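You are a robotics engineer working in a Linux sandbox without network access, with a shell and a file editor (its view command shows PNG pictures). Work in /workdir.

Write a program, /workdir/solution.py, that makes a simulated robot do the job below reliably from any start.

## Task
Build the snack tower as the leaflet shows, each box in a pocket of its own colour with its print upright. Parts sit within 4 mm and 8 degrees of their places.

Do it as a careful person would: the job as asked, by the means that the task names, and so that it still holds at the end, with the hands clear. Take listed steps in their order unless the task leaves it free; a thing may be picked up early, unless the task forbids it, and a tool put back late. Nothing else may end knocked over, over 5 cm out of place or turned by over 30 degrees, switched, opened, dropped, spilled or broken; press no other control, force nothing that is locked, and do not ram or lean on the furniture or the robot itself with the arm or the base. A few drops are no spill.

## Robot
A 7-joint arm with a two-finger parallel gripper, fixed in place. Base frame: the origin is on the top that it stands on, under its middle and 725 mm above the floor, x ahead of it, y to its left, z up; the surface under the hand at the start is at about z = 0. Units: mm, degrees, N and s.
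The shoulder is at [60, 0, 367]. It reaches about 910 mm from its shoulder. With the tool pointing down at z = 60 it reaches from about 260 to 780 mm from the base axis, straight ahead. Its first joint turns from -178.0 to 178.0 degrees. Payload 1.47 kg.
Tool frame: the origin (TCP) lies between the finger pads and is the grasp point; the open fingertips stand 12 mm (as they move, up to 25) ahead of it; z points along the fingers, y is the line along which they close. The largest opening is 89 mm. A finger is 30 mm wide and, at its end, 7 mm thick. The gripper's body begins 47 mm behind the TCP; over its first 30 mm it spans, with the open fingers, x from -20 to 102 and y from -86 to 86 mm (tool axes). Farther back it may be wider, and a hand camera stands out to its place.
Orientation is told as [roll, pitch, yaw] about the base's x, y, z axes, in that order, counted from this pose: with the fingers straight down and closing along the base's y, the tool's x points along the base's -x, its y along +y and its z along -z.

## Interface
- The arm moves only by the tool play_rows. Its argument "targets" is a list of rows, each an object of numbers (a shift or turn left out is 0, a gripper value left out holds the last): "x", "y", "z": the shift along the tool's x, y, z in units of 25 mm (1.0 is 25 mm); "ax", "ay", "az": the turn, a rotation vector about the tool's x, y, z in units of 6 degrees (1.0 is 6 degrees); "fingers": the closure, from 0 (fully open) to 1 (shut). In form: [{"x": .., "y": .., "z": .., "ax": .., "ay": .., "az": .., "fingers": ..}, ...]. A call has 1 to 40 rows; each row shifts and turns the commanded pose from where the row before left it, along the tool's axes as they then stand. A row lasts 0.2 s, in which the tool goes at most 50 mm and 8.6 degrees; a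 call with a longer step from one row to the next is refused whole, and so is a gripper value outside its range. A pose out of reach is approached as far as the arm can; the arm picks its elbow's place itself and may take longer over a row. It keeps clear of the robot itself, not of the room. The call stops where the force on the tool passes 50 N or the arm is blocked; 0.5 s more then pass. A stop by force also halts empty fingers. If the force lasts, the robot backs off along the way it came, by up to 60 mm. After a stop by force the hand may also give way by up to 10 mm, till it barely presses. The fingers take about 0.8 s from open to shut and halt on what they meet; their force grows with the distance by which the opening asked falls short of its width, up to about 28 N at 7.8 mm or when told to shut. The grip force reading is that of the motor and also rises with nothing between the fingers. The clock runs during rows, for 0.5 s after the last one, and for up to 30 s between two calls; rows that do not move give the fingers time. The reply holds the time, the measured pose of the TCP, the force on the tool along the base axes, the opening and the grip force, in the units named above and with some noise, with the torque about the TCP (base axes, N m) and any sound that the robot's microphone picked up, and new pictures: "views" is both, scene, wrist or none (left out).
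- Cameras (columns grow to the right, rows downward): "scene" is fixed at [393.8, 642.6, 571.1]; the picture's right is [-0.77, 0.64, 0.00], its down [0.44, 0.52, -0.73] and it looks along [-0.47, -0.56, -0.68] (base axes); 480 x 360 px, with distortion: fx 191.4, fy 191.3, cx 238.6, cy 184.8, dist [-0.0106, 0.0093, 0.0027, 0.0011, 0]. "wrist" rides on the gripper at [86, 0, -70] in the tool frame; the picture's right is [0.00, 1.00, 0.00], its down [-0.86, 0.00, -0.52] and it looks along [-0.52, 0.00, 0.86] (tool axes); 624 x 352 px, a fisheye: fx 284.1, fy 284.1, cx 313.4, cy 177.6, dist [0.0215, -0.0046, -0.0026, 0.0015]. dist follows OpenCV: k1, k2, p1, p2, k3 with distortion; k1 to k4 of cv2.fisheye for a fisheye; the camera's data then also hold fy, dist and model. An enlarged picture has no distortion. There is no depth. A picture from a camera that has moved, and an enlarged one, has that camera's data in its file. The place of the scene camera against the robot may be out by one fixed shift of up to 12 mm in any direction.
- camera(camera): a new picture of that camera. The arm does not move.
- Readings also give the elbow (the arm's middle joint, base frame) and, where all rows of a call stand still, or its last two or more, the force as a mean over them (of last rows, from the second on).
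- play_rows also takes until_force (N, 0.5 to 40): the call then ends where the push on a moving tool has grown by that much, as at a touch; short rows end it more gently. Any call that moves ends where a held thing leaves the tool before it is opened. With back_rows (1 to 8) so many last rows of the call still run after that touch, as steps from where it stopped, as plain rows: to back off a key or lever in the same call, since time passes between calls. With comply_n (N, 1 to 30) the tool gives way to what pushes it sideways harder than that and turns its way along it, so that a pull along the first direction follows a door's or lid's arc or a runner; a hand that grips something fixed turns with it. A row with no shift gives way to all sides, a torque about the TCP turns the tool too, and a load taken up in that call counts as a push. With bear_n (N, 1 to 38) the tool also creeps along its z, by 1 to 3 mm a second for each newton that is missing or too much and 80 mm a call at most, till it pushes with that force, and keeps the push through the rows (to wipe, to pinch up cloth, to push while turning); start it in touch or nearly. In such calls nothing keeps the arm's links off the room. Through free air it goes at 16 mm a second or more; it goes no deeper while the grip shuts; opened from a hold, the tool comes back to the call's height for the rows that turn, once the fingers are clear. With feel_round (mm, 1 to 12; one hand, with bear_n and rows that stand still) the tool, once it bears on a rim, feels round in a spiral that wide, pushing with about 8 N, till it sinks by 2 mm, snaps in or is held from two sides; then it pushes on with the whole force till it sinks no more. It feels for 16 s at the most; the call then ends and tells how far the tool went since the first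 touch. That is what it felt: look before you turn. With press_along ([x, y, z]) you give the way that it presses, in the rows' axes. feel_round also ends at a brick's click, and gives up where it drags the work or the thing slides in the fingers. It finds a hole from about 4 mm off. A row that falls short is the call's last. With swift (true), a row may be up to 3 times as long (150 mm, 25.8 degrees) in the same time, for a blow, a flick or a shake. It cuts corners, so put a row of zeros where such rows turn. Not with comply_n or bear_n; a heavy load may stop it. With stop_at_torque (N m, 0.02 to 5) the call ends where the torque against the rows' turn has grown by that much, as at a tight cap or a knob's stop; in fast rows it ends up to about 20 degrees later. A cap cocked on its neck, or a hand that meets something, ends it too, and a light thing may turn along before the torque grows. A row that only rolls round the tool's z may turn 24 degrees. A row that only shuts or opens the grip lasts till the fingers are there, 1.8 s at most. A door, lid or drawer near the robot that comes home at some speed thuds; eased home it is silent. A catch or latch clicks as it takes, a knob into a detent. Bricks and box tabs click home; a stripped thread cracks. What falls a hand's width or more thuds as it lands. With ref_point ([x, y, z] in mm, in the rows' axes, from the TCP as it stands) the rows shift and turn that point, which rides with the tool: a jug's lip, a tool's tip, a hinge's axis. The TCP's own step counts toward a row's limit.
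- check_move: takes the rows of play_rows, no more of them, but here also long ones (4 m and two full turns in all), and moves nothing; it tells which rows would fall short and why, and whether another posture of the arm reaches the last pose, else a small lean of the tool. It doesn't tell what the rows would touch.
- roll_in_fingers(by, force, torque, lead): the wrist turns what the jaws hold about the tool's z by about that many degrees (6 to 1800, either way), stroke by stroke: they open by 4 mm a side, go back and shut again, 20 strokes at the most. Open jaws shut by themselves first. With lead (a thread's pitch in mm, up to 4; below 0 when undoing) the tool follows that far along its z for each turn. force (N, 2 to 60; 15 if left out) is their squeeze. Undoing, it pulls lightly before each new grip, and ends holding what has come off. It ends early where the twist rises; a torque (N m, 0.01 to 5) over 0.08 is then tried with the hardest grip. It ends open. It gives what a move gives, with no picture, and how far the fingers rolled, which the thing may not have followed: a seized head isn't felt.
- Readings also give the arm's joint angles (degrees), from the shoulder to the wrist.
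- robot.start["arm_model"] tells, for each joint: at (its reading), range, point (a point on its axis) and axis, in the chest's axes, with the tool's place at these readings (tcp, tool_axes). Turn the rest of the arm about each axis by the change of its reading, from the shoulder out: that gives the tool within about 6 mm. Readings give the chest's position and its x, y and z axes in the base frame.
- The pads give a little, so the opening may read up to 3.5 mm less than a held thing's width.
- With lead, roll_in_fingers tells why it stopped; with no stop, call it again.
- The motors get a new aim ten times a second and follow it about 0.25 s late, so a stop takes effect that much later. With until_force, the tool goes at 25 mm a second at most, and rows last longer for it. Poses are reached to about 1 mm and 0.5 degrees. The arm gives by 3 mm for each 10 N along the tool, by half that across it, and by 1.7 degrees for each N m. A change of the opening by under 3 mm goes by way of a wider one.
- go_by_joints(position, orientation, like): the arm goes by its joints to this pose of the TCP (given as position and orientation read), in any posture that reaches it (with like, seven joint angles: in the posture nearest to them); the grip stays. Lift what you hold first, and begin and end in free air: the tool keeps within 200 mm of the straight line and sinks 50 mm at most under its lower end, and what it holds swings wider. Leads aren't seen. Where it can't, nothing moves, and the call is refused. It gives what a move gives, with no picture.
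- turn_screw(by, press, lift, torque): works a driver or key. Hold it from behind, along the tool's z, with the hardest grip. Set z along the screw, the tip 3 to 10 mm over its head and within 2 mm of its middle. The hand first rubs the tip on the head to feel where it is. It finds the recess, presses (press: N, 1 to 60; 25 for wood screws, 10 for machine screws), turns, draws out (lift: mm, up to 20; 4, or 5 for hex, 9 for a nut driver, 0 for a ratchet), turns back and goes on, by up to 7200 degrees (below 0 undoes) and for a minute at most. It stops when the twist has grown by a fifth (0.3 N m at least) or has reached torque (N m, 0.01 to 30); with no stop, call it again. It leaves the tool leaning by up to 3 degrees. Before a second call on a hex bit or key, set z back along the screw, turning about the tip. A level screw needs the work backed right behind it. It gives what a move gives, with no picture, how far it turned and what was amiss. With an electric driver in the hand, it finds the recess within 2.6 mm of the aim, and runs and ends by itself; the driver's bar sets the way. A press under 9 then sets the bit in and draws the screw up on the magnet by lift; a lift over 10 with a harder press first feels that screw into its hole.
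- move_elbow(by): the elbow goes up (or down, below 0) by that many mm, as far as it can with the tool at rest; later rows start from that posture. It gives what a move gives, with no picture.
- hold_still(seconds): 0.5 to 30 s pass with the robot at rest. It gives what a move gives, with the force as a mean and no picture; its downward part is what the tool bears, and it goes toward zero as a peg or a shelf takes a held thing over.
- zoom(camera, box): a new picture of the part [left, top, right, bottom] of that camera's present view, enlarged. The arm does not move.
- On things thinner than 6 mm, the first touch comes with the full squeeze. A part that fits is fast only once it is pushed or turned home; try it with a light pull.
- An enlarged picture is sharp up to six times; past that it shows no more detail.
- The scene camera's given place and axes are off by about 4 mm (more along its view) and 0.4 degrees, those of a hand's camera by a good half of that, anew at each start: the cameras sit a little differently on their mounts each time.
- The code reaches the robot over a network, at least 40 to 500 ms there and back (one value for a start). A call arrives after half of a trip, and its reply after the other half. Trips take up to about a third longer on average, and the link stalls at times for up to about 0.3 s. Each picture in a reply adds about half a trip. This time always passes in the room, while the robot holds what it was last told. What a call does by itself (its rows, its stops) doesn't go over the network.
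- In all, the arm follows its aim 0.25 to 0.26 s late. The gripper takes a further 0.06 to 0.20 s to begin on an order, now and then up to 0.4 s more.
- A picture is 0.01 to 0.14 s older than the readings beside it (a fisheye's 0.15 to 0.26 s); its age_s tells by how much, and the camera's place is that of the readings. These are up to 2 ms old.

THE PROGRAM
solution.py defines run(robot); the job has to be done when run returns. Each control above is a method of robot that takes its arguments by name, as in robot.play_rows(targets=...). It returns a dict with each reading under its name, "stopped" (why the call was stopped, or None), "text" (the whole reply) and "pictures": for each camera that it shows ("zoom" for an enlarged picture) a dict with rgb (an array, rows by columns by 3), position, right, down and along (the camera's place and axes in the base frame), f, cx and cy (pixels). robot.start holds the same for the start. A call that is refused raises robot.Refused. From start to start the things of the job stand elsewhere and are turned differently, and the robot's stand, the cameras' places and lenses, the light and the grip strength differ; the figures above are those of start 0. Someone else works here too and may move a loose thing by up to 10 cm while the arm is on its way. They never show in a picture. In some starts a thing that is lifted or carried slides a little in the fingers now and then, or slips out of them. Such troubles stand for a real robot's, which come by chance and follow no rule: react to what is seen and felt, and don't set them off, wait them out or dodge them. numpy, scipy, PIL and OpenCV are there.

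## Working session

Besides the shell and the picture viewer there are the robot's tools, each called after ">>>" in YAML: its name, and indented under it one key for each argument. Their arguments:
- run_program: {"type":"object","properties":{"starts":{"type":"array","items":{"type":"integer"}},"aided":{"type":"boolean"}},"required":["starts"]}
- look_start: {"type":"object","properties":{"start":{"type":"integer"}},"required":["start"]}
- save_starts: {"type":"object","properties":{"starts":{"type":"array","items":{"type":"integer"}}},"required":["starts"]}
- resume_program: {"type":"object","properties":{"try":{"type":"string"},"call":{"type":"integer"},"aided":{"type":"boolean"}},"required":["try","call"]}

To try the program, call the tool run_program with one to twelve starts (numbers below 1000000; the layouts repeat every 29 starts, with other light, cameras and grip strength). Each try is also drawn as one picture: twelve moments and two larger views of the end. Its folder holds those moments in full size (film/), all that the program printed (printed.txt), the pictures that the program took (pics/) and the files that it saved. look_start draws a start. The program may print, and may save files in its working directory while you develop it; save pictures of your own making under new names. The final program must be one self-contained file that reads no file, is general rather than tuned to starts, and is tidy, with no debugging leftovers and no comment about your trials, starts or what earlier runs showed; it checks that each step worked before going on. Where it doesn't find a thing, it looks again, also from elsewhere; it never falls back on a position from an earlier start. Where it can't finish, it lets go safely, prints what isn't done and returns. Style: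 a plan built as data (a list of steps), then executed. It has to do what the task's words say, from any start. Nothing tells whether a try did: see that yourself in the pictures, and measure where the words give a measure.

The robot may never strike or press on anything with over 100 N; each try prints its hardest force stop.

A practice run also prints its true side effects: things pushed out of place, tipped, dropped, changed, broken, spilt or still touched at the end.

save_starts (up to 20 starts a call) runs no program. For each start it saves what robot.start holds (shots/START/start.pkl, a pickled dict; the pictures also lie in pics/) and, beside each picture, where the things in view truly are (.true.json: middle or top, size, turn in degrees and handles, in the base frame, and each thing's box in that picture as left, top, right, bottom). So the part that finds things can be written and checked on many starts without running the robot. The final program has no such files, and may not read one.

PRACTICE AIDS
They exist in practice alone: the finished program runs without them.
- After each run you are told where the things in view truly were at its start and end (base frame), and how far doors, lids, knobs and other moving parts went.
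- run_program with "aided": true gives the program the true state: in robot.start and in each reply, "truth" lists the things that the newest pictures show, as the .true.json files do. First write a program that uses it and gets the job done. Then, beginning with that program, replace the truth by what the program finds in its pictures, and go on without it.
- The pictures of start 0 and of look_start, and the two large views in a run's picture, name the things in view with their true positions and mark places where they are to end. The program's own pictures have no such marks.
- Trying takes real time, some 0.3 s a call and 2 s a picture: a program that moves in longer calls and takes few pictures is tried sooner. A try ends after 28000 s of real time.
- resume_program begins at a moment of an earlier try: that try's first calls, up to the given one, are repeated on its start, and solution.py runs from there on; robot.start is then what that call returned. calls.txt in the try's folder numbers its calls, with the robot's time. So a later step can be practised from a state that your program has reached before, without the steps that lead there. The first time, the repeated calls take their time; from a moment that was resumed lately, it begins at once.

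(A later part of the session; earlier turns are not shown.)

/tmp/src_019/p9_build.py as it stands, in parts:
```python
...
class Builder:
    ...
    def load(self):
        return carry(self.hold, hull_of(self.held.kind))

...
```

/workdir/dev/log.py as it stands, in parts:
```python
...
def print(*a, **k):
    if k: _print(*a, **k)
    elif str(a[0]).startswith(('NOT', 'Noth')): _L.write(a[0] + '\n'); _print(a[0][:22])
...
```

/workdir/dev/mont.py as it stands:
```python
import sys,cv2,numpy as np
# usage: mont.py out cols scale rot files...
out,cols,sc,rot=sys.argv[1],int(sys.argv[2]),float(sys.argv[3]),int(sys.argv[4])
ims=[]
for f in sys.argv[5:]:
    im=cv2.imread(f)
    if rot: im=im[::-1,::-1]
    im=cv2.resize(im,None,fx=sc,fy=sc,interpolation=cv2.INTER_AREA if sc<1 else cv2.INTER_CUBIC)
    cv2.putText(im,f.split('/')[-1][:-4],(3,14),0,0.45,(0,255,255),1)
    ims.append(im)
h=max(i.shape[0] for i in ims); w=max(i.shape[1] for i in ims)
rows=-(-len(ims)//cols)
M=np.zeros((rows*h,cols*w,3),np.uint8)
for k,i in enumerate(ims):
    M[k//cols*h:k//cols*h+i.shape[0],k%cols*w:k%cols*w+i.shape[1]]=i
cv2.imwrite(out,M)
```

```bash
cd /workdir; cat src/p8*
```

```text
# ---------------------------------------------------------------- planning how to take a thing and set it down

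# The fingers close across this width, turned by any of the yaws about the frame's z. They aim at one of the
# heights and reach past it by one of the depths; band is the half width and the heights of what a pad can touch.
# They may come askew by the skew, or turned about the upright; the thing then tips or turns as they close on it.
Grip = namedtuple("Grip", "width yaws heights depths band cost skew frame", defaults=[0, np.eye(4)])


def box_grips(kind):
    width, thickness, height = 2 * kind.half
    heights, depths = (height - 14, height - 22, height / 2, 10), (12, 6, 3, 0, -6)
    return [Grip(thickness, (0, 180), heights, depths, (width / 2, 0, height), 0, 14),
            Grip(width, (90, 270), heights, depths, (thickness / 2, 0, height), 1.0, 9),
            Grip(height, (0, 180), (-10, 0, 10), (6, 3, 0, -4), (thickness / 2, -width / 2, width / 2), 2.5, 7,
                 shift(z=height / 2) @ turn("x", 90) @ turn("y", 90))]


GRIPS = {**{kind: box_grips(kind) for kind in BOXES},
         POST: [Grip(42, range(0, 360, 15), (66,), (14, 4), (1, 21, 84), 0),
                Grip(42, range(0, 360, 30), (40,), (8,), (1, 21, 84), 0.5),
                Grip(18, range(0, 360, 90), (102,), (6,), (9, 84, 96), 14, 45)],
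         TIER: [Grip(40, range(0, 360, 15), (44,), (13, 6), (1, 28, 58), 0)],
         FLOWER: [Grip(52, range(0, 360, 60), (66,), (16, 12, 8), (15, 63, 69), 0),
                  Grip(58, range(30, 360, 60), (66,), (14, 8), (1, 63, 69), 1.5),
                  Grip(58, range(30, 360, 60), (60, 54), (8, 4), (1, 63, 69), 3),
                  Grip(5.8, range(0, 360, 20), (28, 20, 12), (6, 3), (1, 0, 44), 5, 10)]}

# The tool's poses in the thing's frame: entries before the fingers close, poses after.
Grasps = namedtuple("Grasps", "entries openings poses widths costs")
Move = namedtuple("Move", "cost entry opening grasp width goal to_take to_set")     # the last two: postures in free air

TIGHT, ROOMY = 2.0, 20.0       # the least gap beside a thing, and in free air


def grasps_from(kind, grip, rows, opening, upright=UP):
    """Grasps by rows of yaw, tilt, height and depth and, for the way in, skew, spin about the upright and shift aside."""
    yaw, tilt, height, depth, skew, spin, aside = rows.T
    tip = finger_tip(grip.width)
    poses = screws(UP, yaw, height) @ screws(LEFT, tilt) @ DOWN @ screws(UP, mm=depth - tip)
    band = lattice(steps(-grip.band[0], grip.band[0], 2), steps(*grip.band[1:], 2))
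    across = np.cross(poses[:, :3, 1], UP)
    touched = (band[:, :1] * across[:, None] + band[:, 1:] * UP - poses[:, None, :3, 3]) @ poses[:, :3, :3]
    touching = (np.abs(touched[..., 0]) < 15) & (touched[..., 2] < tip) & (touched[..., 2] > tip - 38)
    share = touching.sum(1) / (min(grip.band[0] + 1, 15) * min((grip.band[2] - grip.band[1]) / 2 + 1, 19))
    poses = grip.frame @ poses
    costs = grip.cost + 0.4 * (1 / np.clip(share, 0.01, 1) - 1) + np.abs(skew) / 4 + np.abs(spin) / 10 + np.abs(aside) / 4
    if kind is FLOWER:      # the camera should see the stem past the petals
        aslant = np.degrees(np.arccos(unit((poses @ MOUNT)[:, :3, 3])[:, 2]))
        costs += 4 * np.clip((38 - aslant) / 16, 0, 1) ** 2
    pivots = poses @ screws(UP, mm=(touched[..., 2] * touching).sum(1) / np.maximum(touching.sum(1), 1))
    entries = pivots @ screws(AHEAD, skew) @ screws(LEFT, mm=aside) @ inverse(pivots) @ poses
    entries[:, :3, 3] -= pivots[:, :3, 3]
    entries = screws(upright, spin) @ entries
    entries[:, :3, 3] += pivots[:, :3, 3]
    centres, radii = hand_spheres(opening)
    fits = (share > 0.12) & (clearance(kind.solids, carry(entries, centres[radii > 1]), radii[radii > 1]) > 2.5)
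    return Grasps(entries, np.full(len(rows), opening), poses, np.full(len(rows), grip.width), np.where(fits, costs, np.inf))


def gathered(sets):
    """The possible ones of several sets of grasps."""
    grasps = Grasps(*map(np.concatenate, zip(*sets)))
    return Grasps(*(field[np.isfinite(grasps.costs)] for field in grasps))


@lru_cache(maxsize=None)
def square_grasps(kind):
    return gathered(grasps_from(kind, grip, lattice(grip.yaws, range(-180, 180, 15), grip.heights, grip.depths, [0], [0], [0]), gape(grip.width))
                    for grip in GRIPS[kind])


def askew_grips(kind):
    return [grip for grip in GRIPS[kind] if grip.skew]


def awkward_grasps(thing, solids, chain, random, brood=20):
    """Grasps that come askew or off centre: for each way of coming, the one bred to leave the most room."""
    upright, sets = np.eye(3)[np.abs(thing.pose[2, :3]).argmax()], []
    for grip, wider in product(askew_grips(thing.kind), (0, 8)):
        opening = gape(grip.width + wider)
        low, high = np.array([(grip.band[1] - 8, -16, -grip.skew, -32, -6), (grip.band[2] + 8, 14, grip.skew, 32, 6)])
        rows = lattice(grip.yaws, np.arange(-180, 180, 12) + random.uniform(0, 12), grip.heights[:1], [0], [0], [0], [0])
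        rows = rows[np.isfinite(lean_cost(thing.pose @ grasps_from(thing.kind, grip, rows, opening).entries))]
        for spread in 0.35 * 0.83 ** np.arange(12):
            young = np.repeat(rows[:, None], brood, 1)
            young[:, 1:, 2:] = np.clip(young[:, 1:, 2:] + random.normal(0, spread, (len(rows), brood - 1, 5)) * (high - low), low, high)
            grasps = grasps_from(thing.kind, grip, young.reshape(-1, 7), opening, upright)
            costs, possible = grasps.costs, np.isfinite(grasps.costs)
            entries = thing.pose @ grasps.entries[possible]
            costs[possible] += (1.5 * np.maximum(7 - hand_gaps(solids, entries, opening), 0)
                                + np.maximum(chain.stretch(entries) - chain.LONGEST + 8, 0))
            rows = young[np.arange(len(rows)), costs.reshape(-1, brood).argmin(1)]
        sets.append(grasps_from(thing.kind, grip, rows, opening, upright))
    return gathered(grasps._replace(costs=grasps.costs + 1) for grasps in sets)


def hidden_share(kind, goal, grasp, solids):
    """How much of a thing that is held just over its goal the solids hide from the hand's camera."""
    pose = shift(z=25) @ goal
    eye, points = (pose @ grasp @ MOUNT)[:3, 3], carry(pose, hull_of(kind))
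    return (cast(solids, eye, unit(points - eye))[0] < norm(points - eye)).mean()


def lean_cost(poses):
    """A price for how far the tool leans from pointing down; it may not point up."""
    lean = 180 - tilt_of(poses)
    return np.where(lean < 96, (lean / 55) ** 2, np.inf)


def gap_cost(gaps, least, ample):
    return np.where(gaps > least, 2 * np.clip((ample - gaps) / (ample - least), 0, 1) ** 2, np.inf)


class Planner:
    def __init__(self, arm, world):
        self.arm, self.world = arm, world

    def reach(self, poses, openings, solids, widely):
        """For each pose of the open hand, what it costs to get there and the best posture for it."""
        costs, postures = np.full(len(poses), np.inf), np.zeros((len(poses), 7))
        hand = costs.copy()
        for opening in set(openings):
            same = np.flatnonzero((openings == opening) & np.isfinite(lean_cost(poses)))
            hand[same] = gap_cost(hand_gaps(solids, poses[same], opening), TIGHT, 9)
        possible = np.flatnonzero(np.isfinite(hand))
        if len(possible):
            q, which = self.arm.chain.postures(poses[possible], widely)
            if len(q):
                total = hand[possible[which]] + self.arm.chain.strain(q) + gap_cost(self.arm.link_gaps(solids, q), 8, 35)
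                order = np.argsort(-total)
                costs[possible[which[order]]], postures[possible[which[order]]] = total[order], q[order]
        return costs, postures

    def way_out(self, q, direction, least, solids, opening, load=None, left=()):
        """The posture in which a straight way from q first comes into free air, at least so far off; else None.

        load: points of what the hand holds; left: the solids of what stands between its open fingers at first.
        """
        distances = np.arange(0, least + 130, 10)
        poses = np.array([shift(*direction * d) for d in distances]) @ self.arm.chain.forward(q[None])[0][0]
        path, reached = self.arm.chain.solve(poses, np.tile(q, (len(poses), 1)))
        gaps = self.arm.gaps(solids, path, opening)
        smooth = np.abs(np.diff(path, axis=0, prepend=path[:1])).max(1) < 0.15
        passable = np.logical_and.accumulate(reached & smooth & (gaps > TIGHT - 0.5))
        if left:
            gaps = np.minimum(gaps, hand_gaps(left, poses, opening))
        if load is not None:
            loaded = self.arm.gaps(solids, path, opening, load)
            passable &= np.logical_and.accumulate(loaded > min(loaded[0], 0) - 2.5)
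            gaps = np.minimum(gaps, loaded)
        ends = np.flatnonzero(passable & (distances >= least))
        if not len(ends) or gaps[ends].max() < ROOMY / 2:
            return None
        return path[ends[np.minimum(gaps[ends], ROOMY).argmax()]]

    def way_off(self, q, solids, width, load, aslant=True):
        """The posture in free air that a held thing is lifted to: straight up or, failing that, aslant; else None."""
        directions = [UP] + [way_up(bearing, slant) for slant in (20, 55) for bearing in range(0, 360, 60)] * aslant
        least = 100 if self.world.lacks_parts() and not aslant else 30      # a missing part might stand in the way
        ends = (self.way_out(q, direction, least, solids, width, load) for direction in directions)
        return next((end for end in ends if end is not None), None)

    def ways(self, q, kind, grasp, width, solids, opening, aslant):
        """From the posture that holds the thing: free air for the empty hand, straight back, and with the thing."""
        pose = self.arm.chain.forward(q[None])[0][0]
        own = placed(kind.solids, pose @ inverse(grasp))
        back = self.way_out(q, -pose[:3, 2], 50, solids, opening, left=own)
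        up = None if back is None else self.way_off(q, solids, width, carry(inverse(grasp), hull_of(kind)), aslant)
        return None if up is None else (back, up)

    def cheapest(self, thing, grasps, goals, takes=None, widely=False):
        """The best move of the thing to one of the goals (poses with prices), or None; takes: postures for the grasps."""
        solids = self.world.obstacles(thing)
        poses = np.array([pose for pose, _ in goals])[:, None] @ grasps.poses
        prices = np.array([price for _, price in goals])[:, None] + grasps.costs + 1.5 * lean_cost(poses)
        order = np.argsort(prices, None)[:min(np.isfinite(prices).sum(), 2400)]
        best, leaving = None, {}
        for first in range(0, len(order), 200):
            at, by = np.unravel_index(order[first:first + 200], prices.shape)
            if best and prices[at[0], by[0]] > best.cost - 0.3:
                break
            costs, postures = self.reach(poses[at, by], gape(grasps.widths[by]), solids, widely)
            costs += prices[at, by] + (0 if takes is None else 0.3 * norm((postures - takes[by])[:, 1:6]))
            for k in np.argsort(costs)[:12]:
                if costs[k] >= (best.cost if best else np.inf):
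                    break
                details = thing.kind, grasps.poses[by[k]], grasps.widths[by[k]], solids
                if by[k] not in leaving:
                    leaving[by[k]] = (None, None) if takes is None else self.ways(takes[by[k]], *details, grasps.openings[by[k]], widely)
                cost = costs[k] + 8 * hidden_share(thing.kind, goals[at[k]][0], details[1], solids) ** 2
                arriving = leaving[by[k]] and not (best and cost >= best.cost) and self.ways(postures[k], *details, gape(details[2]), False)
                if arriving:
                    best = Move(cost, *(field[by[k]] for field in grasps[:4]), goals[at[k]][0], leaving[by[k]][0], arriving[1])
        return best

    def transfer(self, thing, choices, spurned=()):
        """The best way to take the thing and set it on a goal; the choices, lists of goals, are tried in turn.

        Grasps like the spurned ones cost more.
        """
        solids = self.world.obstacles(thing)

        @lru_cache(maxsize=None)
        def taking(widely, askew):
            grasps = awkward_grasps(thing, solids, self.arm.chain, self.arm.random) if askew else square_grasps(thing.kind)
            costs, postures = self.reach(thing.pose @ grasps.entries, grasps.openings, solids, widely)
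            costs += lean_cost(thing.pose @ grasps.entries) + sum(3.0 * within(grasps.entries, other, 12, 20) for other in spurned)
            return grasps._replace(costs=grasps.costs + costs), postures

        efforts = [(1.5, False, False), (3, True, False)] + [(8, True, True)] * bool(askew_grips(thing.kind))
        best = None
        for goals, (excess, widely, askew) in product(filter(None, choices), efforts):
            if not best or best.cost > min(price for _, price in goals) + excess:
                priced, postures = taking(widely, askew)
                move = self.cheapest(thing, priced, goals, postures, widely)
                best = min(filter(None, (best, move)), key=lambda m: m.cost, default=None)
        return best

    def spots(self, thing, near, count=6):
        """Free places on the table, within easy reach."""
        points = carry(self.world.table, lattice(*(steps(70 - h, h - 70, 35) for h in TABLE_HALF), [0]))
        solids = self.world.solids(thing) + STAND
        room = np.min([clearance(solids, points[:, None] + z * UP, np.zeros(1), 200) for z in (5, 40, 80)], 0)
        room -= thing.kind.half[0]
        out = norm(points - (60, 0, 0))
        costs = gap_cost(room, 20, 90) + ((out - 480) / 200) ** 2 + norm(points - near) / 600
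        chosen = []
        while len(chosen) < count and np.isfinite(costs.min()):
            chosen.append((points[costs.argmin()], costs.min()))
            costs[norm(points - chosen[-1][0]) < 110] = np.inf
        return [(point, cost - chosen[0][1]) for point, cost in chosen]

    def asides(self, thing):
        """Goals on free places: standing, and dearer, lying with the top toward the robot, which makes it easy to stand up."""
        standing, lying = [], []
        for point, cost in self.spots(thing, thing.middle):
            standing += [(shift(*point) @ turn("z", yaw), cost + (12 if thing.kind is FLOWER else 5)) for yaw in range(0, 360, 30)]
            for rest, aside in product(thing.kind.rests[1:], (-40, 0, 40)):
                for pose in twins(thing.kind, resting(thing.kind, rest)):
                    heading = np.degrees(np.arctan2(-point[1], 60 - point[0]) - np.arctan2(pose[1, 2], pose[0, 2]))
                    if tilt_of(pose) < 120:
                        lying.append((shift(*point) @ turn("z", heading + aside) @ pose, cost + 14))
        return [standing, lying]
```

```bash
cd /workdir; python3 dev/mont.py /tmp/m.png 4 0.62 0 $(ls runs/020_start81/pics/*.png | awk -F/ '{split($NF,a,"_"); if (a[1]>=520 && a[1]<=585) print}' | head -12); python3 -c "
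import cv2; print(cv2.imread('/tmp/m.png').shape)"; ls runs/020_start81/pics | awk -F_ '$1>=520 && $1<=620' | grep png | paste -sd' '
```

```text
(1161, 1548, 3)
522_zoom.png 525_zoom.png 535_zoom.png 539_zoom.png 549_zoom.png 552_zoom.png 565_zoom.png 568_zoom.png 577_zoom.png 579_zoom.png 582_zoom.png 592_zoom.png 594_zoom.png 596_zoom.png 600_zoom.png 603_zoom.png 605_zoom.png 608_zoom.png 610_zoom.png 612_zoom.png 615_zoom.png 617_zoom.png 619_zoom.png
```

View /tmp/m.png

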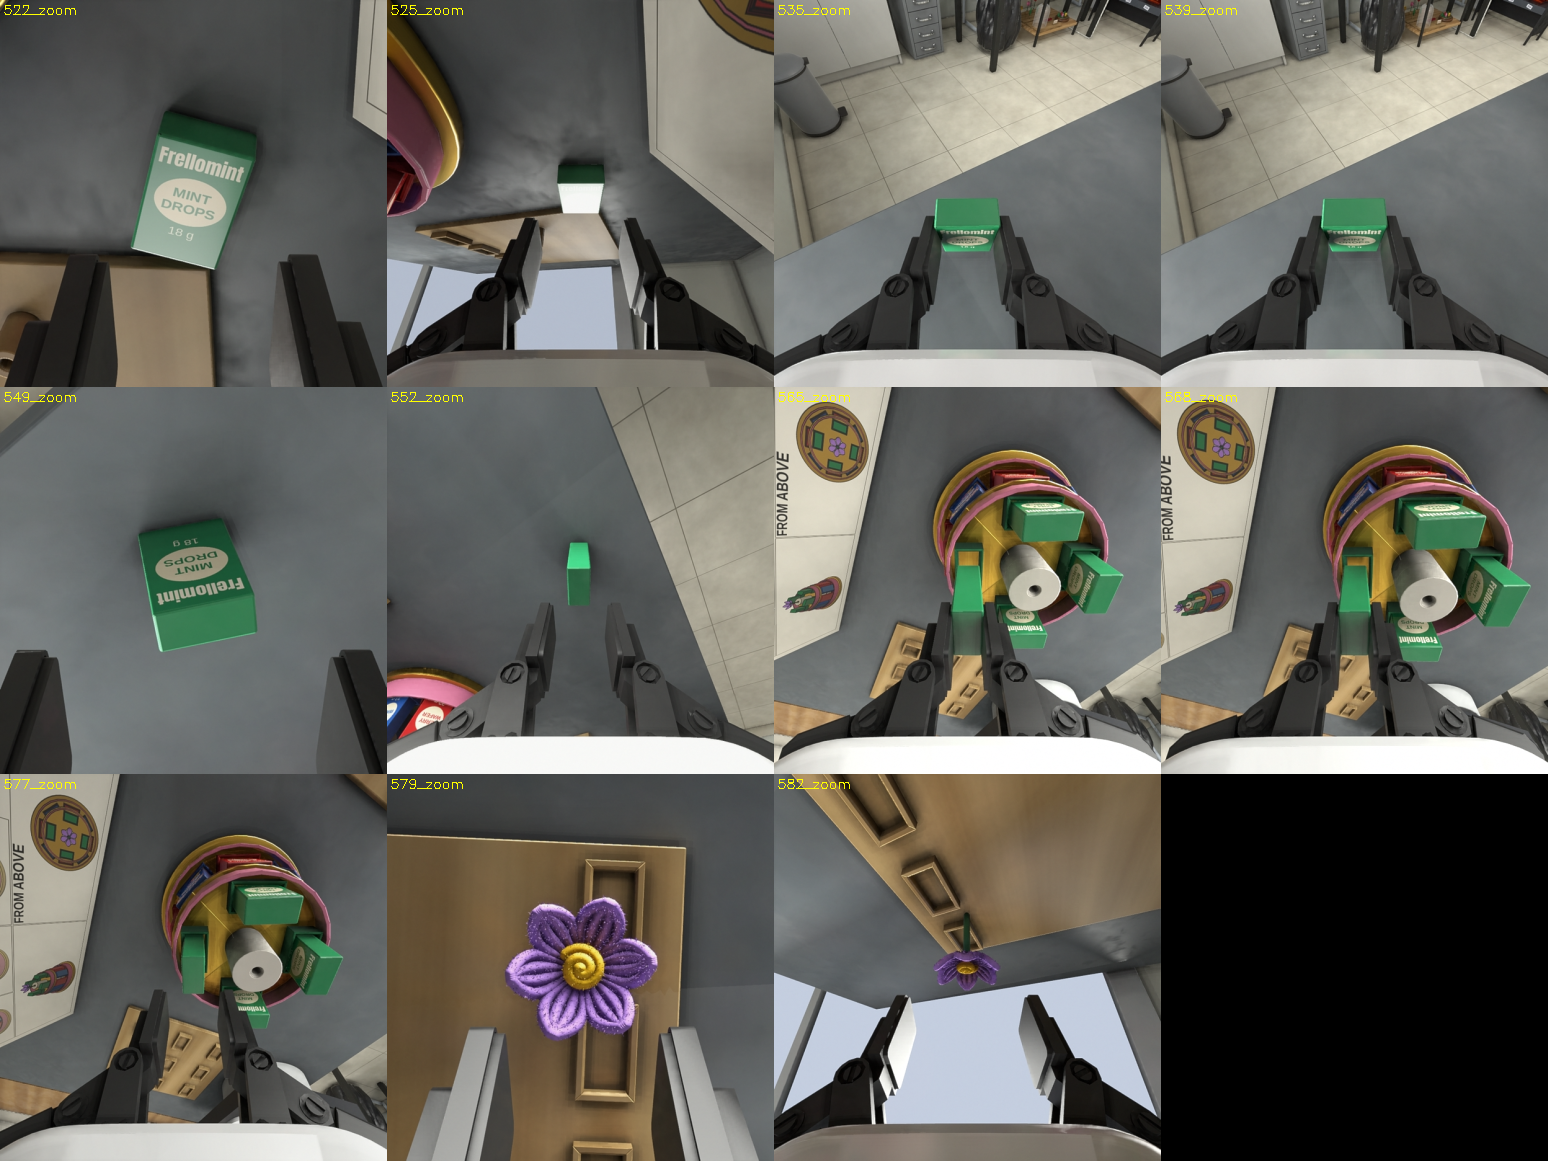

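```bash
cd /workdir; P=runs/020_start81/pics; python3 dev/mont.py /tmp/m.png 3 0.8 0 $P/582_zoom.png $P/592_zoom.png $P/594_zoom.png $P/596_zoom.png $P/600_zoom.png $P/603_zoom.png; for n in 579 582 592 594 596; do cat $P/${n}_zoom.json | tr -d '\n ' | cut -c1-400; echo; done
```

```text
{"position":[227.4,-748.8,283.1],"right":[-0.9999,-0.0131,0.003],"down":[-0.0131,0.9999,0.0016],"along":[-0.003,0.0015,-1.0],"f":905.3,"cx":315.1,"cy":315.5,"age_s":0.187}

{"position":[283.1,-618.3,147.2],"right":[0.9192,-0.3938,0.0038],"down":[-0.1925,-0.4411,0.8766],"along":[-0.3435,-0.8064,-0.4813],"f":314.9,"cx":311.8,"cy":315.3,"age_s":0.205}

{"position":[284.3,-519.9,323.9],"right":[0.9897,-0.0858,-0.1147],"down":[-0.0047,-0.8194,0.5733],"along":[-0.1432,-0.5668,-0.8113],"f":314.9,"cx":311.8,"cy":315.3,"age_s":0.189}

{"position":[103.4,-742.9,379.9],"right":[-0.6648,-0.7175,-0.2082],"down":[-0.68,0.6966,-0.2288],"along":[0.3093,-0.0105,-0.9509],"f":314.9,"cx":311.8,"cy":315.3,"age_s":0.217}

{"position":[226.9,-747.4,399.7],"right":[-0.7025,-0.7117,-0.0044],"down":[-0.7117,0.7025,0.0005],"along":[0.0026,0.0035,-1.0],"f":314.9,"cx":311.8,"cy":315.3,"age_s":0.216}
```

View /tmp/m.png

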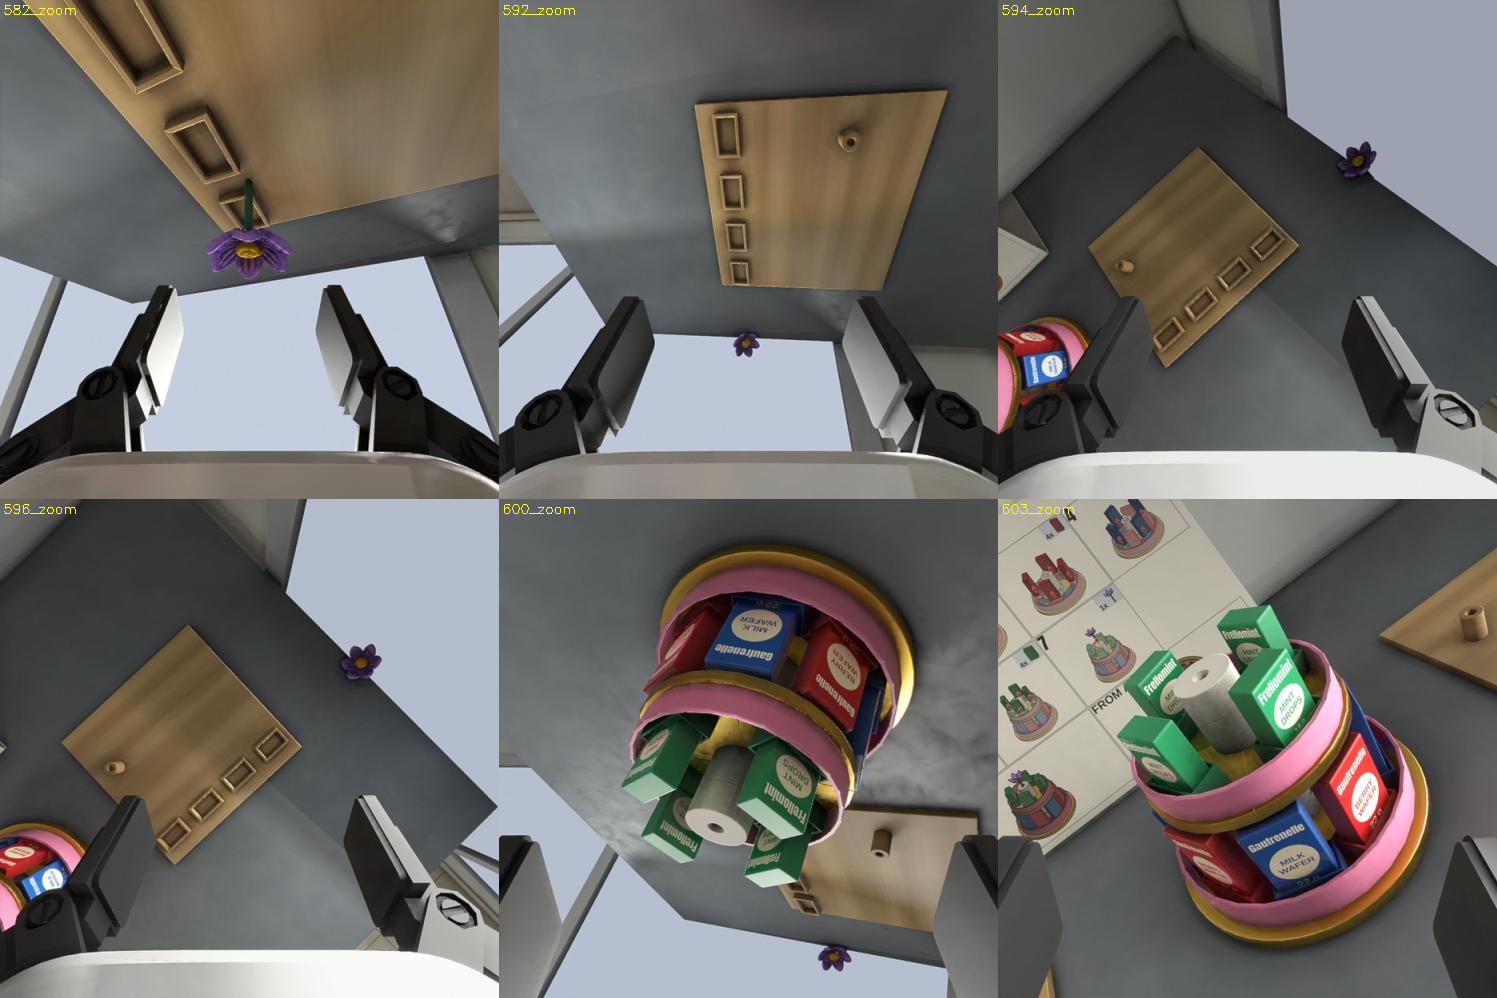

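```bash
mkdir -p /workdir/dev && cd /workdir && cat > dev/final_check.py <<'EOF'
# usage: final_check.py file-with-pasted-end-lines ; each line: "NN: tower base middle [..], turned ..; ..."
import sys,re,numpy as np
for line in open(sys.argv[1]):
    if ':' not in line: continue
    name,rest=line.split(':',1)
    items=[(m[0].strip(),np.array(eval(m[1])),float(m[2])) for m in re.findall(r'([a-z ]+) middle (\[[^\]]*\]), turned (-?[\d.]+)',rest)]
    base=[i for i in items if i[0]=='tower base'][0]
    out=[]
    for n,p,yaw in items:
        d=p-base[1]; r=np.hypot(*d[:2]); a=np.degrees(np.arctan2(d[1],d[0]))-base[2]
        if 'wafer box' in n or 'mint box' in n:
            R=68.2 if 'wafer' in n else 51.1; off=45 if 'blue' in n else 0
            k=np.round((a-off)/90)*90+off
            nom=R*np.array([np.cos(np.radians(k+base[2])),np.sin(np.radians(k+base[2]))])
            e=np.hypot(np.hypot(*(d[:2]-nom)),p[2]-(52 if 'wafer' in n else 132)); ey=(yaw-(k+base[2]+90)+90)%180-90
        elif n in('centre post','upper tier'):
            e=np.hypot(r,p[2]-(62 if 'post' in n else 125)); ey=(yaw-base[2]+45)%90-45
        elif 'flower' in n: e=np.hypot(r,p[2]-167); ey=0
        else: continue
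        out.append((n,e,ey))
    print(name,'parts seen',len(out),'worst mm %.1f (%s)'%(max(o[1] for o in out),max(out,key=lambda o:o[1])[0]),'worst deg %.0f'%max(abs(o[2]) for o in out))
EOF
cat > /tmp/ends020.txt <<'EOF'
79: tower base middle [320.0, -311.0, 19.0], turned -85.0 degrees; centre post middle [320.0, -311.0, 62.0], turned -175.0 degrees; red wafer box middle [326.0, -379.0, 52.0], turned -174.0 degrees; blue wafer box middle [373.0, -354.0, 52.0], turned 50.0 degrees; red wafer box middle [389.0, -303.0, 52.0], turned 95.0 degrees; blue wafer box middle [363.0, -258.0, 52.0], turned 140.0 degrees; blue wafer box middle [277.0, -364.0, 52.0], turned -41.0 degrees; red wafer box middle [313.0, -243.0, 52.0], turned 5.0 degrees; blue wafer box middle [268.0, -268.0, 52.0], turned 49.0 degrees; green mint box middle [326.0, -361.0, 132.0], turned 5.0 degrees; green mint box middle [269.0, -315.0, 132.0], turned -85.0 degrees; green mint box middle [316.0, -261.0, 132.0], turned -175.0 degrees; green mint box middle [371.0, -307.0, 132.0], turned -84.0 degrees; upper tier middle [321.0, -311.0, 125.0], turned -175.0 degrees; flower topper middle [320.0, -311.0, 167.0], turned -174.0 degrees
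80: tower base middle [336.0, -279.0, 19.0], turned -18.0 degrees; red wafer box middle [400.0, -301.0, 52.0], turned 71.0 degrees; blue wafer box middle [396.0, -249.0, 52.0], turned 117.0 degrees; red wafer box middle [314.0, -344.0, 52.0], turned -19.0 degrees; blue wafer box middle [366.0, -340.0, 52.0], turned 27.0 degrees; blue wafer box middle [275.0, -309.0, 52.0], turned 117.0 degrees; green mint box middle [385.0, -295.0, 132.0], turned 71.0 degrees; green mint box middle [320.0, -328.0, 132.0], turned -18.0 degrees; green mint box middle [352.0, -231.0, 132.0], turned 162.0 degrees; green mint box middle [287.0, -263.0, 132.0], turned 73.0 degrees; upper tier middle [336.0, -279.0, 125.0], turned 162.0 degrees; flower topper middle [337.0, -280.0, 167.0], turned 102.0 degrees
82: tower base middle [443.0, -9.0, 19.0], turned -45.0 degrees; centre post middle [444.0, -9.0, 62.0], turned 134.0 degrees; red wafer box middle [493.0, 38.0, 52.0], turned 134.0 degrees; blue wafer box middle [444.0, 59.0, 52.0], turned 180.0 degrees; red wafer box middle [395.0, 39.0, 52.0], turned -135.0 degrees; blue wafer box middle [376.0, -8.0, 52.0], turned 89.0 degrees; blue wafer box middle [511.0, -10.0, 52.0], turned -90.0 degrees; red wafer box middle [491.0, -57.0, 52.0], turned 45.0 degrees; blue wafer box middle [443.0, -76.0, 52.0], turned 0.0 degrees; green mint box middle [408.0, -45.0, 132.0], turned -47.0 degrees; green mint box middle [481.0, 26.0, 132.0], turned -46.0 degrees; green mint box middle [479.0, -46.0, 132.0], turned -136.0 degrees; green mint box middle [408.0, 27.0, 132.0], turned -136.0 degrees; upper tier middle [444.0, -10.0, 125.0], turned -46.0 degrees; flower topper middle [444.0, -10.0, 167.0], turned -106.0 degrees
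83: tower base middle [273.0, -299.0, 19.0], turned 179.0 degrees; centre post middle [273.0, -299.0, 62.0], turned -89.0 degrees; red wafer box middle [273.0, -232.0, 52.0], turned -1.0 degrees; blue wafer box middle [224.0, -347.0, 52.0], turned 135.0 degrees; red wafer box middle [273.0, -367.0, 52.0], turned 1.0 degrees; blue wafer box middle [226.0, -251.0, 52.0], turned 46.0 degrees; red wafer box middle [342.0, -300.0, 52.0], turned -90.0 degrees; blue wafer box middle [323.0, -251.0, 52.0], turned -46.0 degrees; red wafer box middle [205.0, -298.0, 52.0], turned 89.0 degrees; blue wafer box middle [321.0, -348.0, 52.0], turned 45.0 degrees; green mint box middle [223.0, -300.0, 132.0], turned -89.0 degrees; green mint box middle [274.0, -351.0, 132.0], turned -179.0 degrees; green mint box middle [325.0, -298.0, 132.0], turned -89.0 degrees; green mint box middle [272.0, -248.0, 132.0], turned -179.0 degrees; upper tier middle [273.0, -299.0, 125.0], turned 91.0 degrees; flower topper middle [272.0, -299.0, 167.0], turned -90.0 degrees
84: tower base middle [305.0, -321.0, 19.0], turned -87.0 degrees; centre post middle [305.0, -321.0, 62.0], turned -87.0 degrees; blue wafer box middle [355.0, -367.0, 52.0], turned -133.0 degrees; red wafer box middle [373.0, -318.0, 52.0], turned 93.0 degrees; blue wafer box middle [259.0, -371.0, 52.0], turned -41.0 degrees; red wafer box middle [308.0, -389.0, 52.0], turned -177.0 degrees; green mint box middle [308.0, -372.0, 132.0], turned -179.0 degrees; green mint box middle [356.0, -318.0, 132.0], turned 93.0 degrees; green mint box middle [254.0, -323.0, 132.0], turned -87.0 degrees; green mint box middle [302.0, -269.0, 132.0], turned -178.0 degrees; upper tier middle [305.0, -321.0, 125.0], turned 3.0 degrees; flower topper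 middle [304.0, -320.0, 167.0], turned 2.0 degrees
85: tower base middle [356.0, -283.0, 19.0], turned -158.0 degrees; centre post middle [356.0, -283.0, 62.0], turned 113.0 degrees; red wafer box middle [381.0, -346.0, 52.0], turned 23.0 degrees; blue wafer box middle [329.0, -347.0, 52.0], turned -23.0 degrees; red wafer box middle [293.0, -309.0, 52.0], turned 113.0 degrees; blue wafer box middle [293.0, -257.0, 52.0], turned 67.0 degrees; blue wafer box middle [419.0, -309.0, 52.0], turned 66.0 degrees; green mint box middle [403.0, -264.0, 132.0], turned -67.0 degrees; green mint box middle [308.0, -303.0, 132.0], turned -67.0 degrees; green mint box middle [375.0, -331.0, 132.0], turned 23.0 degrees; green mint box middle [336.0, -236.0, 132.0], turned -157.0 degrees; upper tier middle [356.0, -284.0, 125.0], turned -157.0 degrees; flower topper middle [356.0, -285.0, 167.0], turned -37.0 degrees
86: tower base middle [314.0, 97.0, 19.0], turned -89.0 degrees; centre post middle [314.0, 98.0, 62.0], turned 1.0 degrees; red wafer box middle [315.0, 29.0, 52.0], turned -178.0 degrees; blue wafer box middle [267.0, 49.0, 52.0], turned 136.0 degrees; red wafer box middle [383.0, 99.0, 52.0], turned -89.0 degrees; blue wafer box middle [265.0, 145.0, 52.0], turned 46.0 degrees; red wafer box middle [246.0, 97.0, 52.0], turned -90.0 degrees; blue wafer box middle [360.0, 146.0, 52.0], turned -44.0 degrees; red wafer box middle [312.0, 166.0, 52.0], turned 1.0 degrees; blue wafer box middle [362.0, 50.0, 52.0], turned -133.0 degrees; green mint box middle [314.0, 149.0, 132.0], turned 2.0 degrees; green mint box middle [262.0, 98.0, 132.0], turned 90.0 degrees; green mint box middle [314.0, 47.0, 132.0], turned -180.0 degrees; green mint box middle [364.0, 98.0, 132.0], turned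 90.0 degrees; upper tier middle [314.0, 98.0, 125.0], turned 0.0 degrees; flower topper middle [314.0, 97.0, 167.0], turned -59.0 degrees
87: tower base middle [321.0, -197.0, 19.0], turned -65.0 degrees; red wafer box middle [350.0, -259.0, 52.0], turned 23.0 degrees; blue wafer box middle [344.0, -133.0, 52.0], turned -19.0 degrees; red wafer box middle [382.0, -168.0, 52.0], turned 116.0 degrees; blue wafer box middle [385.0, -219.0, 52.0], turned -111.0 degrees; red wafer box middle [259.0, -225.0, 52.0], turned 116.0 degrees; blue wafer box middle [299.0, -261.0, 52.0], turned 160.0 degrees; red wafer box middle [292.0, -136.0, 52.0], turned -155.0 degrees; blue wafer box middle [258.0, -175.0, 52.0], turned -110.0 degrees; green mint box middle [299.0, -152.0, 132.0], turned -154.0 degrees; green mint box middle [343.0, -244.0, 132.0], turned -153.0 degrees; green mint box middle [274.0, -219.0, 132.0], turned -64.0 degrees; green mint box middle [368.0, -175.0, 132.0], turned 116.0 degrees; upper tier middle [321.0, -197.0, 125.0], turned 116.0 degrees; flower topper middle [321.0, -197.0, 167.0], turned 145.0 degrees
88: tower base middle [274.0, -348.0, 19.0], turned -80.0 degrees; centre post middle [273.0, -348.0, 62.0], turned 10.0 degrees; red wafer box middle [341.0, -336.0, 52.0], turned 100.0 degrees; blue wafer box middle [235.0, -404.0, 52.0], turned 146.0 degrees; red wafer box middle [260.0, -280.0, 52.0], turned -170.0 degrees; blue wafer box middle [329.0, -387.0, 52.0], turned 56.0 degrees; red wafer box middle [206.0, -360.0, 52.0], turned -80.0 degrees; blue wafer box middle [217.0, -310.0, 52.0], turned -125.0 degrees; red wafer box middle [285.0, -416.0, 52.0], turned 10.0 degrees; blue wafer box middle [312.0, -292.0, 52.0], turned 146.0 degrees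; green mint box middle [282.0, -398.0, 132.0], turned -172.0 degrees; green mint box middle [266.0, -297.0, 132.0], turned 11.0 degrees; green mint box middle [324.0, -340.0, 132.0], turned -81.0 degrees; green mint box middle [223.0, -356.0, 132.0], turned 100.0 degrees; upper tier middle [274.0, -348.0, 125.0], turned 99.0 degrees; flower topper middle [273.0, -348.0, 167.0], turned 98.0 degrees
89: tower base middle [306.0, -318.0, 19.0], turned -91.0 degrees; centre post middle [306.0, -318.0, 62.0], turned 179.0 degrees; red wafer box middle [305.0, -386.0, 52.0], turned 0.0 degrees; blue wafer box middle [258.0, -365.0, 52.0], turned -46.0 degrees; red wafer box middle [238.0, -316.0, 52.0], turned 89.0 degrees; blue wafer box middle [354.0, -365.0, 52.0], turned -135.0 degrees; red wafer box middle [307.0, -249.0, 52.0], turned 179.0 degrees; blue wafer box middle [355.0, -269.0, 52.0], turned 134.0 degrees; red wafer box middle [375.0, -319.0, 52.0], turned 89.0 degrees; blue wafer box middle [258.0, -269.0, 52.0], turned -136.0 degrees; green mint box middle [357.0, -319.0, 132.0], turned 88.0 degrees; green mint box middle [254.0, -316.0, 132.0], turned 89.0 degrees; green mint box middle [308.0, -267.0, 132.0], turned -1.0 degrees; green mint box middle [305.0, -369.0, 132.0], turned 178.0 degrees; upper tier middle [306.0, -318.0, 125.0], turned -91.0 degrees; flower topper middle [307.0, -318.0, 167.0], turned 149.0 degrees
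90: tower base middle [431.0, -20.0, 19.0], turned -49.0 degrees; red wafer box middle [483.0, 25.0, 52.0], turned -49.0 degrees; blue wafer box middle [498.0, -25.0, 52.0], turned 85.0 degrees; red wafer box middle [475.0, -73.0, 52.0], turned -139.0 degrees; blue wafer box middle [437.0, 47.0, 52.0], turned -4.0 degrees; red wafer box middle [379.0, -64.0, 52.0], turned -49.0 degrees; blue wafer box middle [427.0, -87.0, 52.0], turned 176.0 degrees; green mint box middle [471.0, 12.0, 132.0], turned 132.0 degrees; green mint box middle [465.0, -59.0, 132.0], turned 38.0 degrees; green mint box middle [394.0, -53.0, 132.0], turned -50.0 degrees; green mint box middle [400.0, 19.0, 132.0], turned -140.0 degrees; upper tier middle [432.0, -20.0, 125.0], turned -50.0 degrees; flower topper middle [432.0, -21.0, 167.0], turned -80.0 degrees
EOF
python3 dev/final_check.py /tmp/ends020.txt
cat > dev/ends.py <<'EOF'
# usage: ends.py out run run ... : the last three pictures of each run, turned so that up is up
import sys,cv2,glob,json,numpy as np
rows=[]
for r in sys.argv[2:]:
    ims=[]
    for f in sorted(glob.glob(f'/workdir/runs/*{r}/pics/*_zoom.png'),key=lambda f:int(f.split('/')[-1].split('_')[0]))[-3:]:
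        im=cv2.imread(f); c=json.load(open(f[:-4]+'.json'))
        a=np.degrees(np.arctan2(c['right'][2],-c['down'][2])); h,w=im.shape[:2]
        im=cv2.resize(cv2.warpAffine(im,cv2.getRotationMatrix2D((w/2,h/2),a,1.15),(w,h)),(480,480),interpolation=cv2.INTER_AREA)
        cv2.putText(im,r,(3,16),0,0.6,(0,255,255),2); ims.append(im)
    rows.append(np.hstack(ims))
cv2.imwrite(sys.argv[1],np.vstack(rows))
EOF
python3 dev/ends.py /tmp/e1.png 020_start79 020_start80 020_start82; python3 dev/ends.py /tmp/e2.png 020_start83 020_start84 020_start85; python3 dev/ends.py /tmp/e3.png 020_start86 020_start87 020_start88;  python3 dev/ends.py /tmp/e4.png 020_start89 020_start90
```

```text
79 parts seen 14 worst mm 2.3 (red wafer box) worst deg 1
80 parts seen 11 worst mm 1.4 (flower topper) worst deg 1
82 parts seen 14 worst mm 2.2 (green mint box) worst deg 2
83 parts seen 15 worst mm 2.2 (green mint box) worst deg 2
84 parts seen 11 worst mm 1.4 (flower topper) worst deg 2
85 parts seen 12 worst mm 2.0 (flower topper) worst deg 1
86 parts seen 15 worst mm 2.1 (green mint box) worst deg 1
87 parts seen 14 worst mm 1.7 (blue wafer box) worst deg 2
88 parts seen 15 worst mm 2.3 (red wafer box) worst deg 2
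89 parts seen 15 worst mm 2.2 (blue wafer box) worst deg 1
90 parts seen 12 worst mm 2.6 (green mint box) worst deg 3
```

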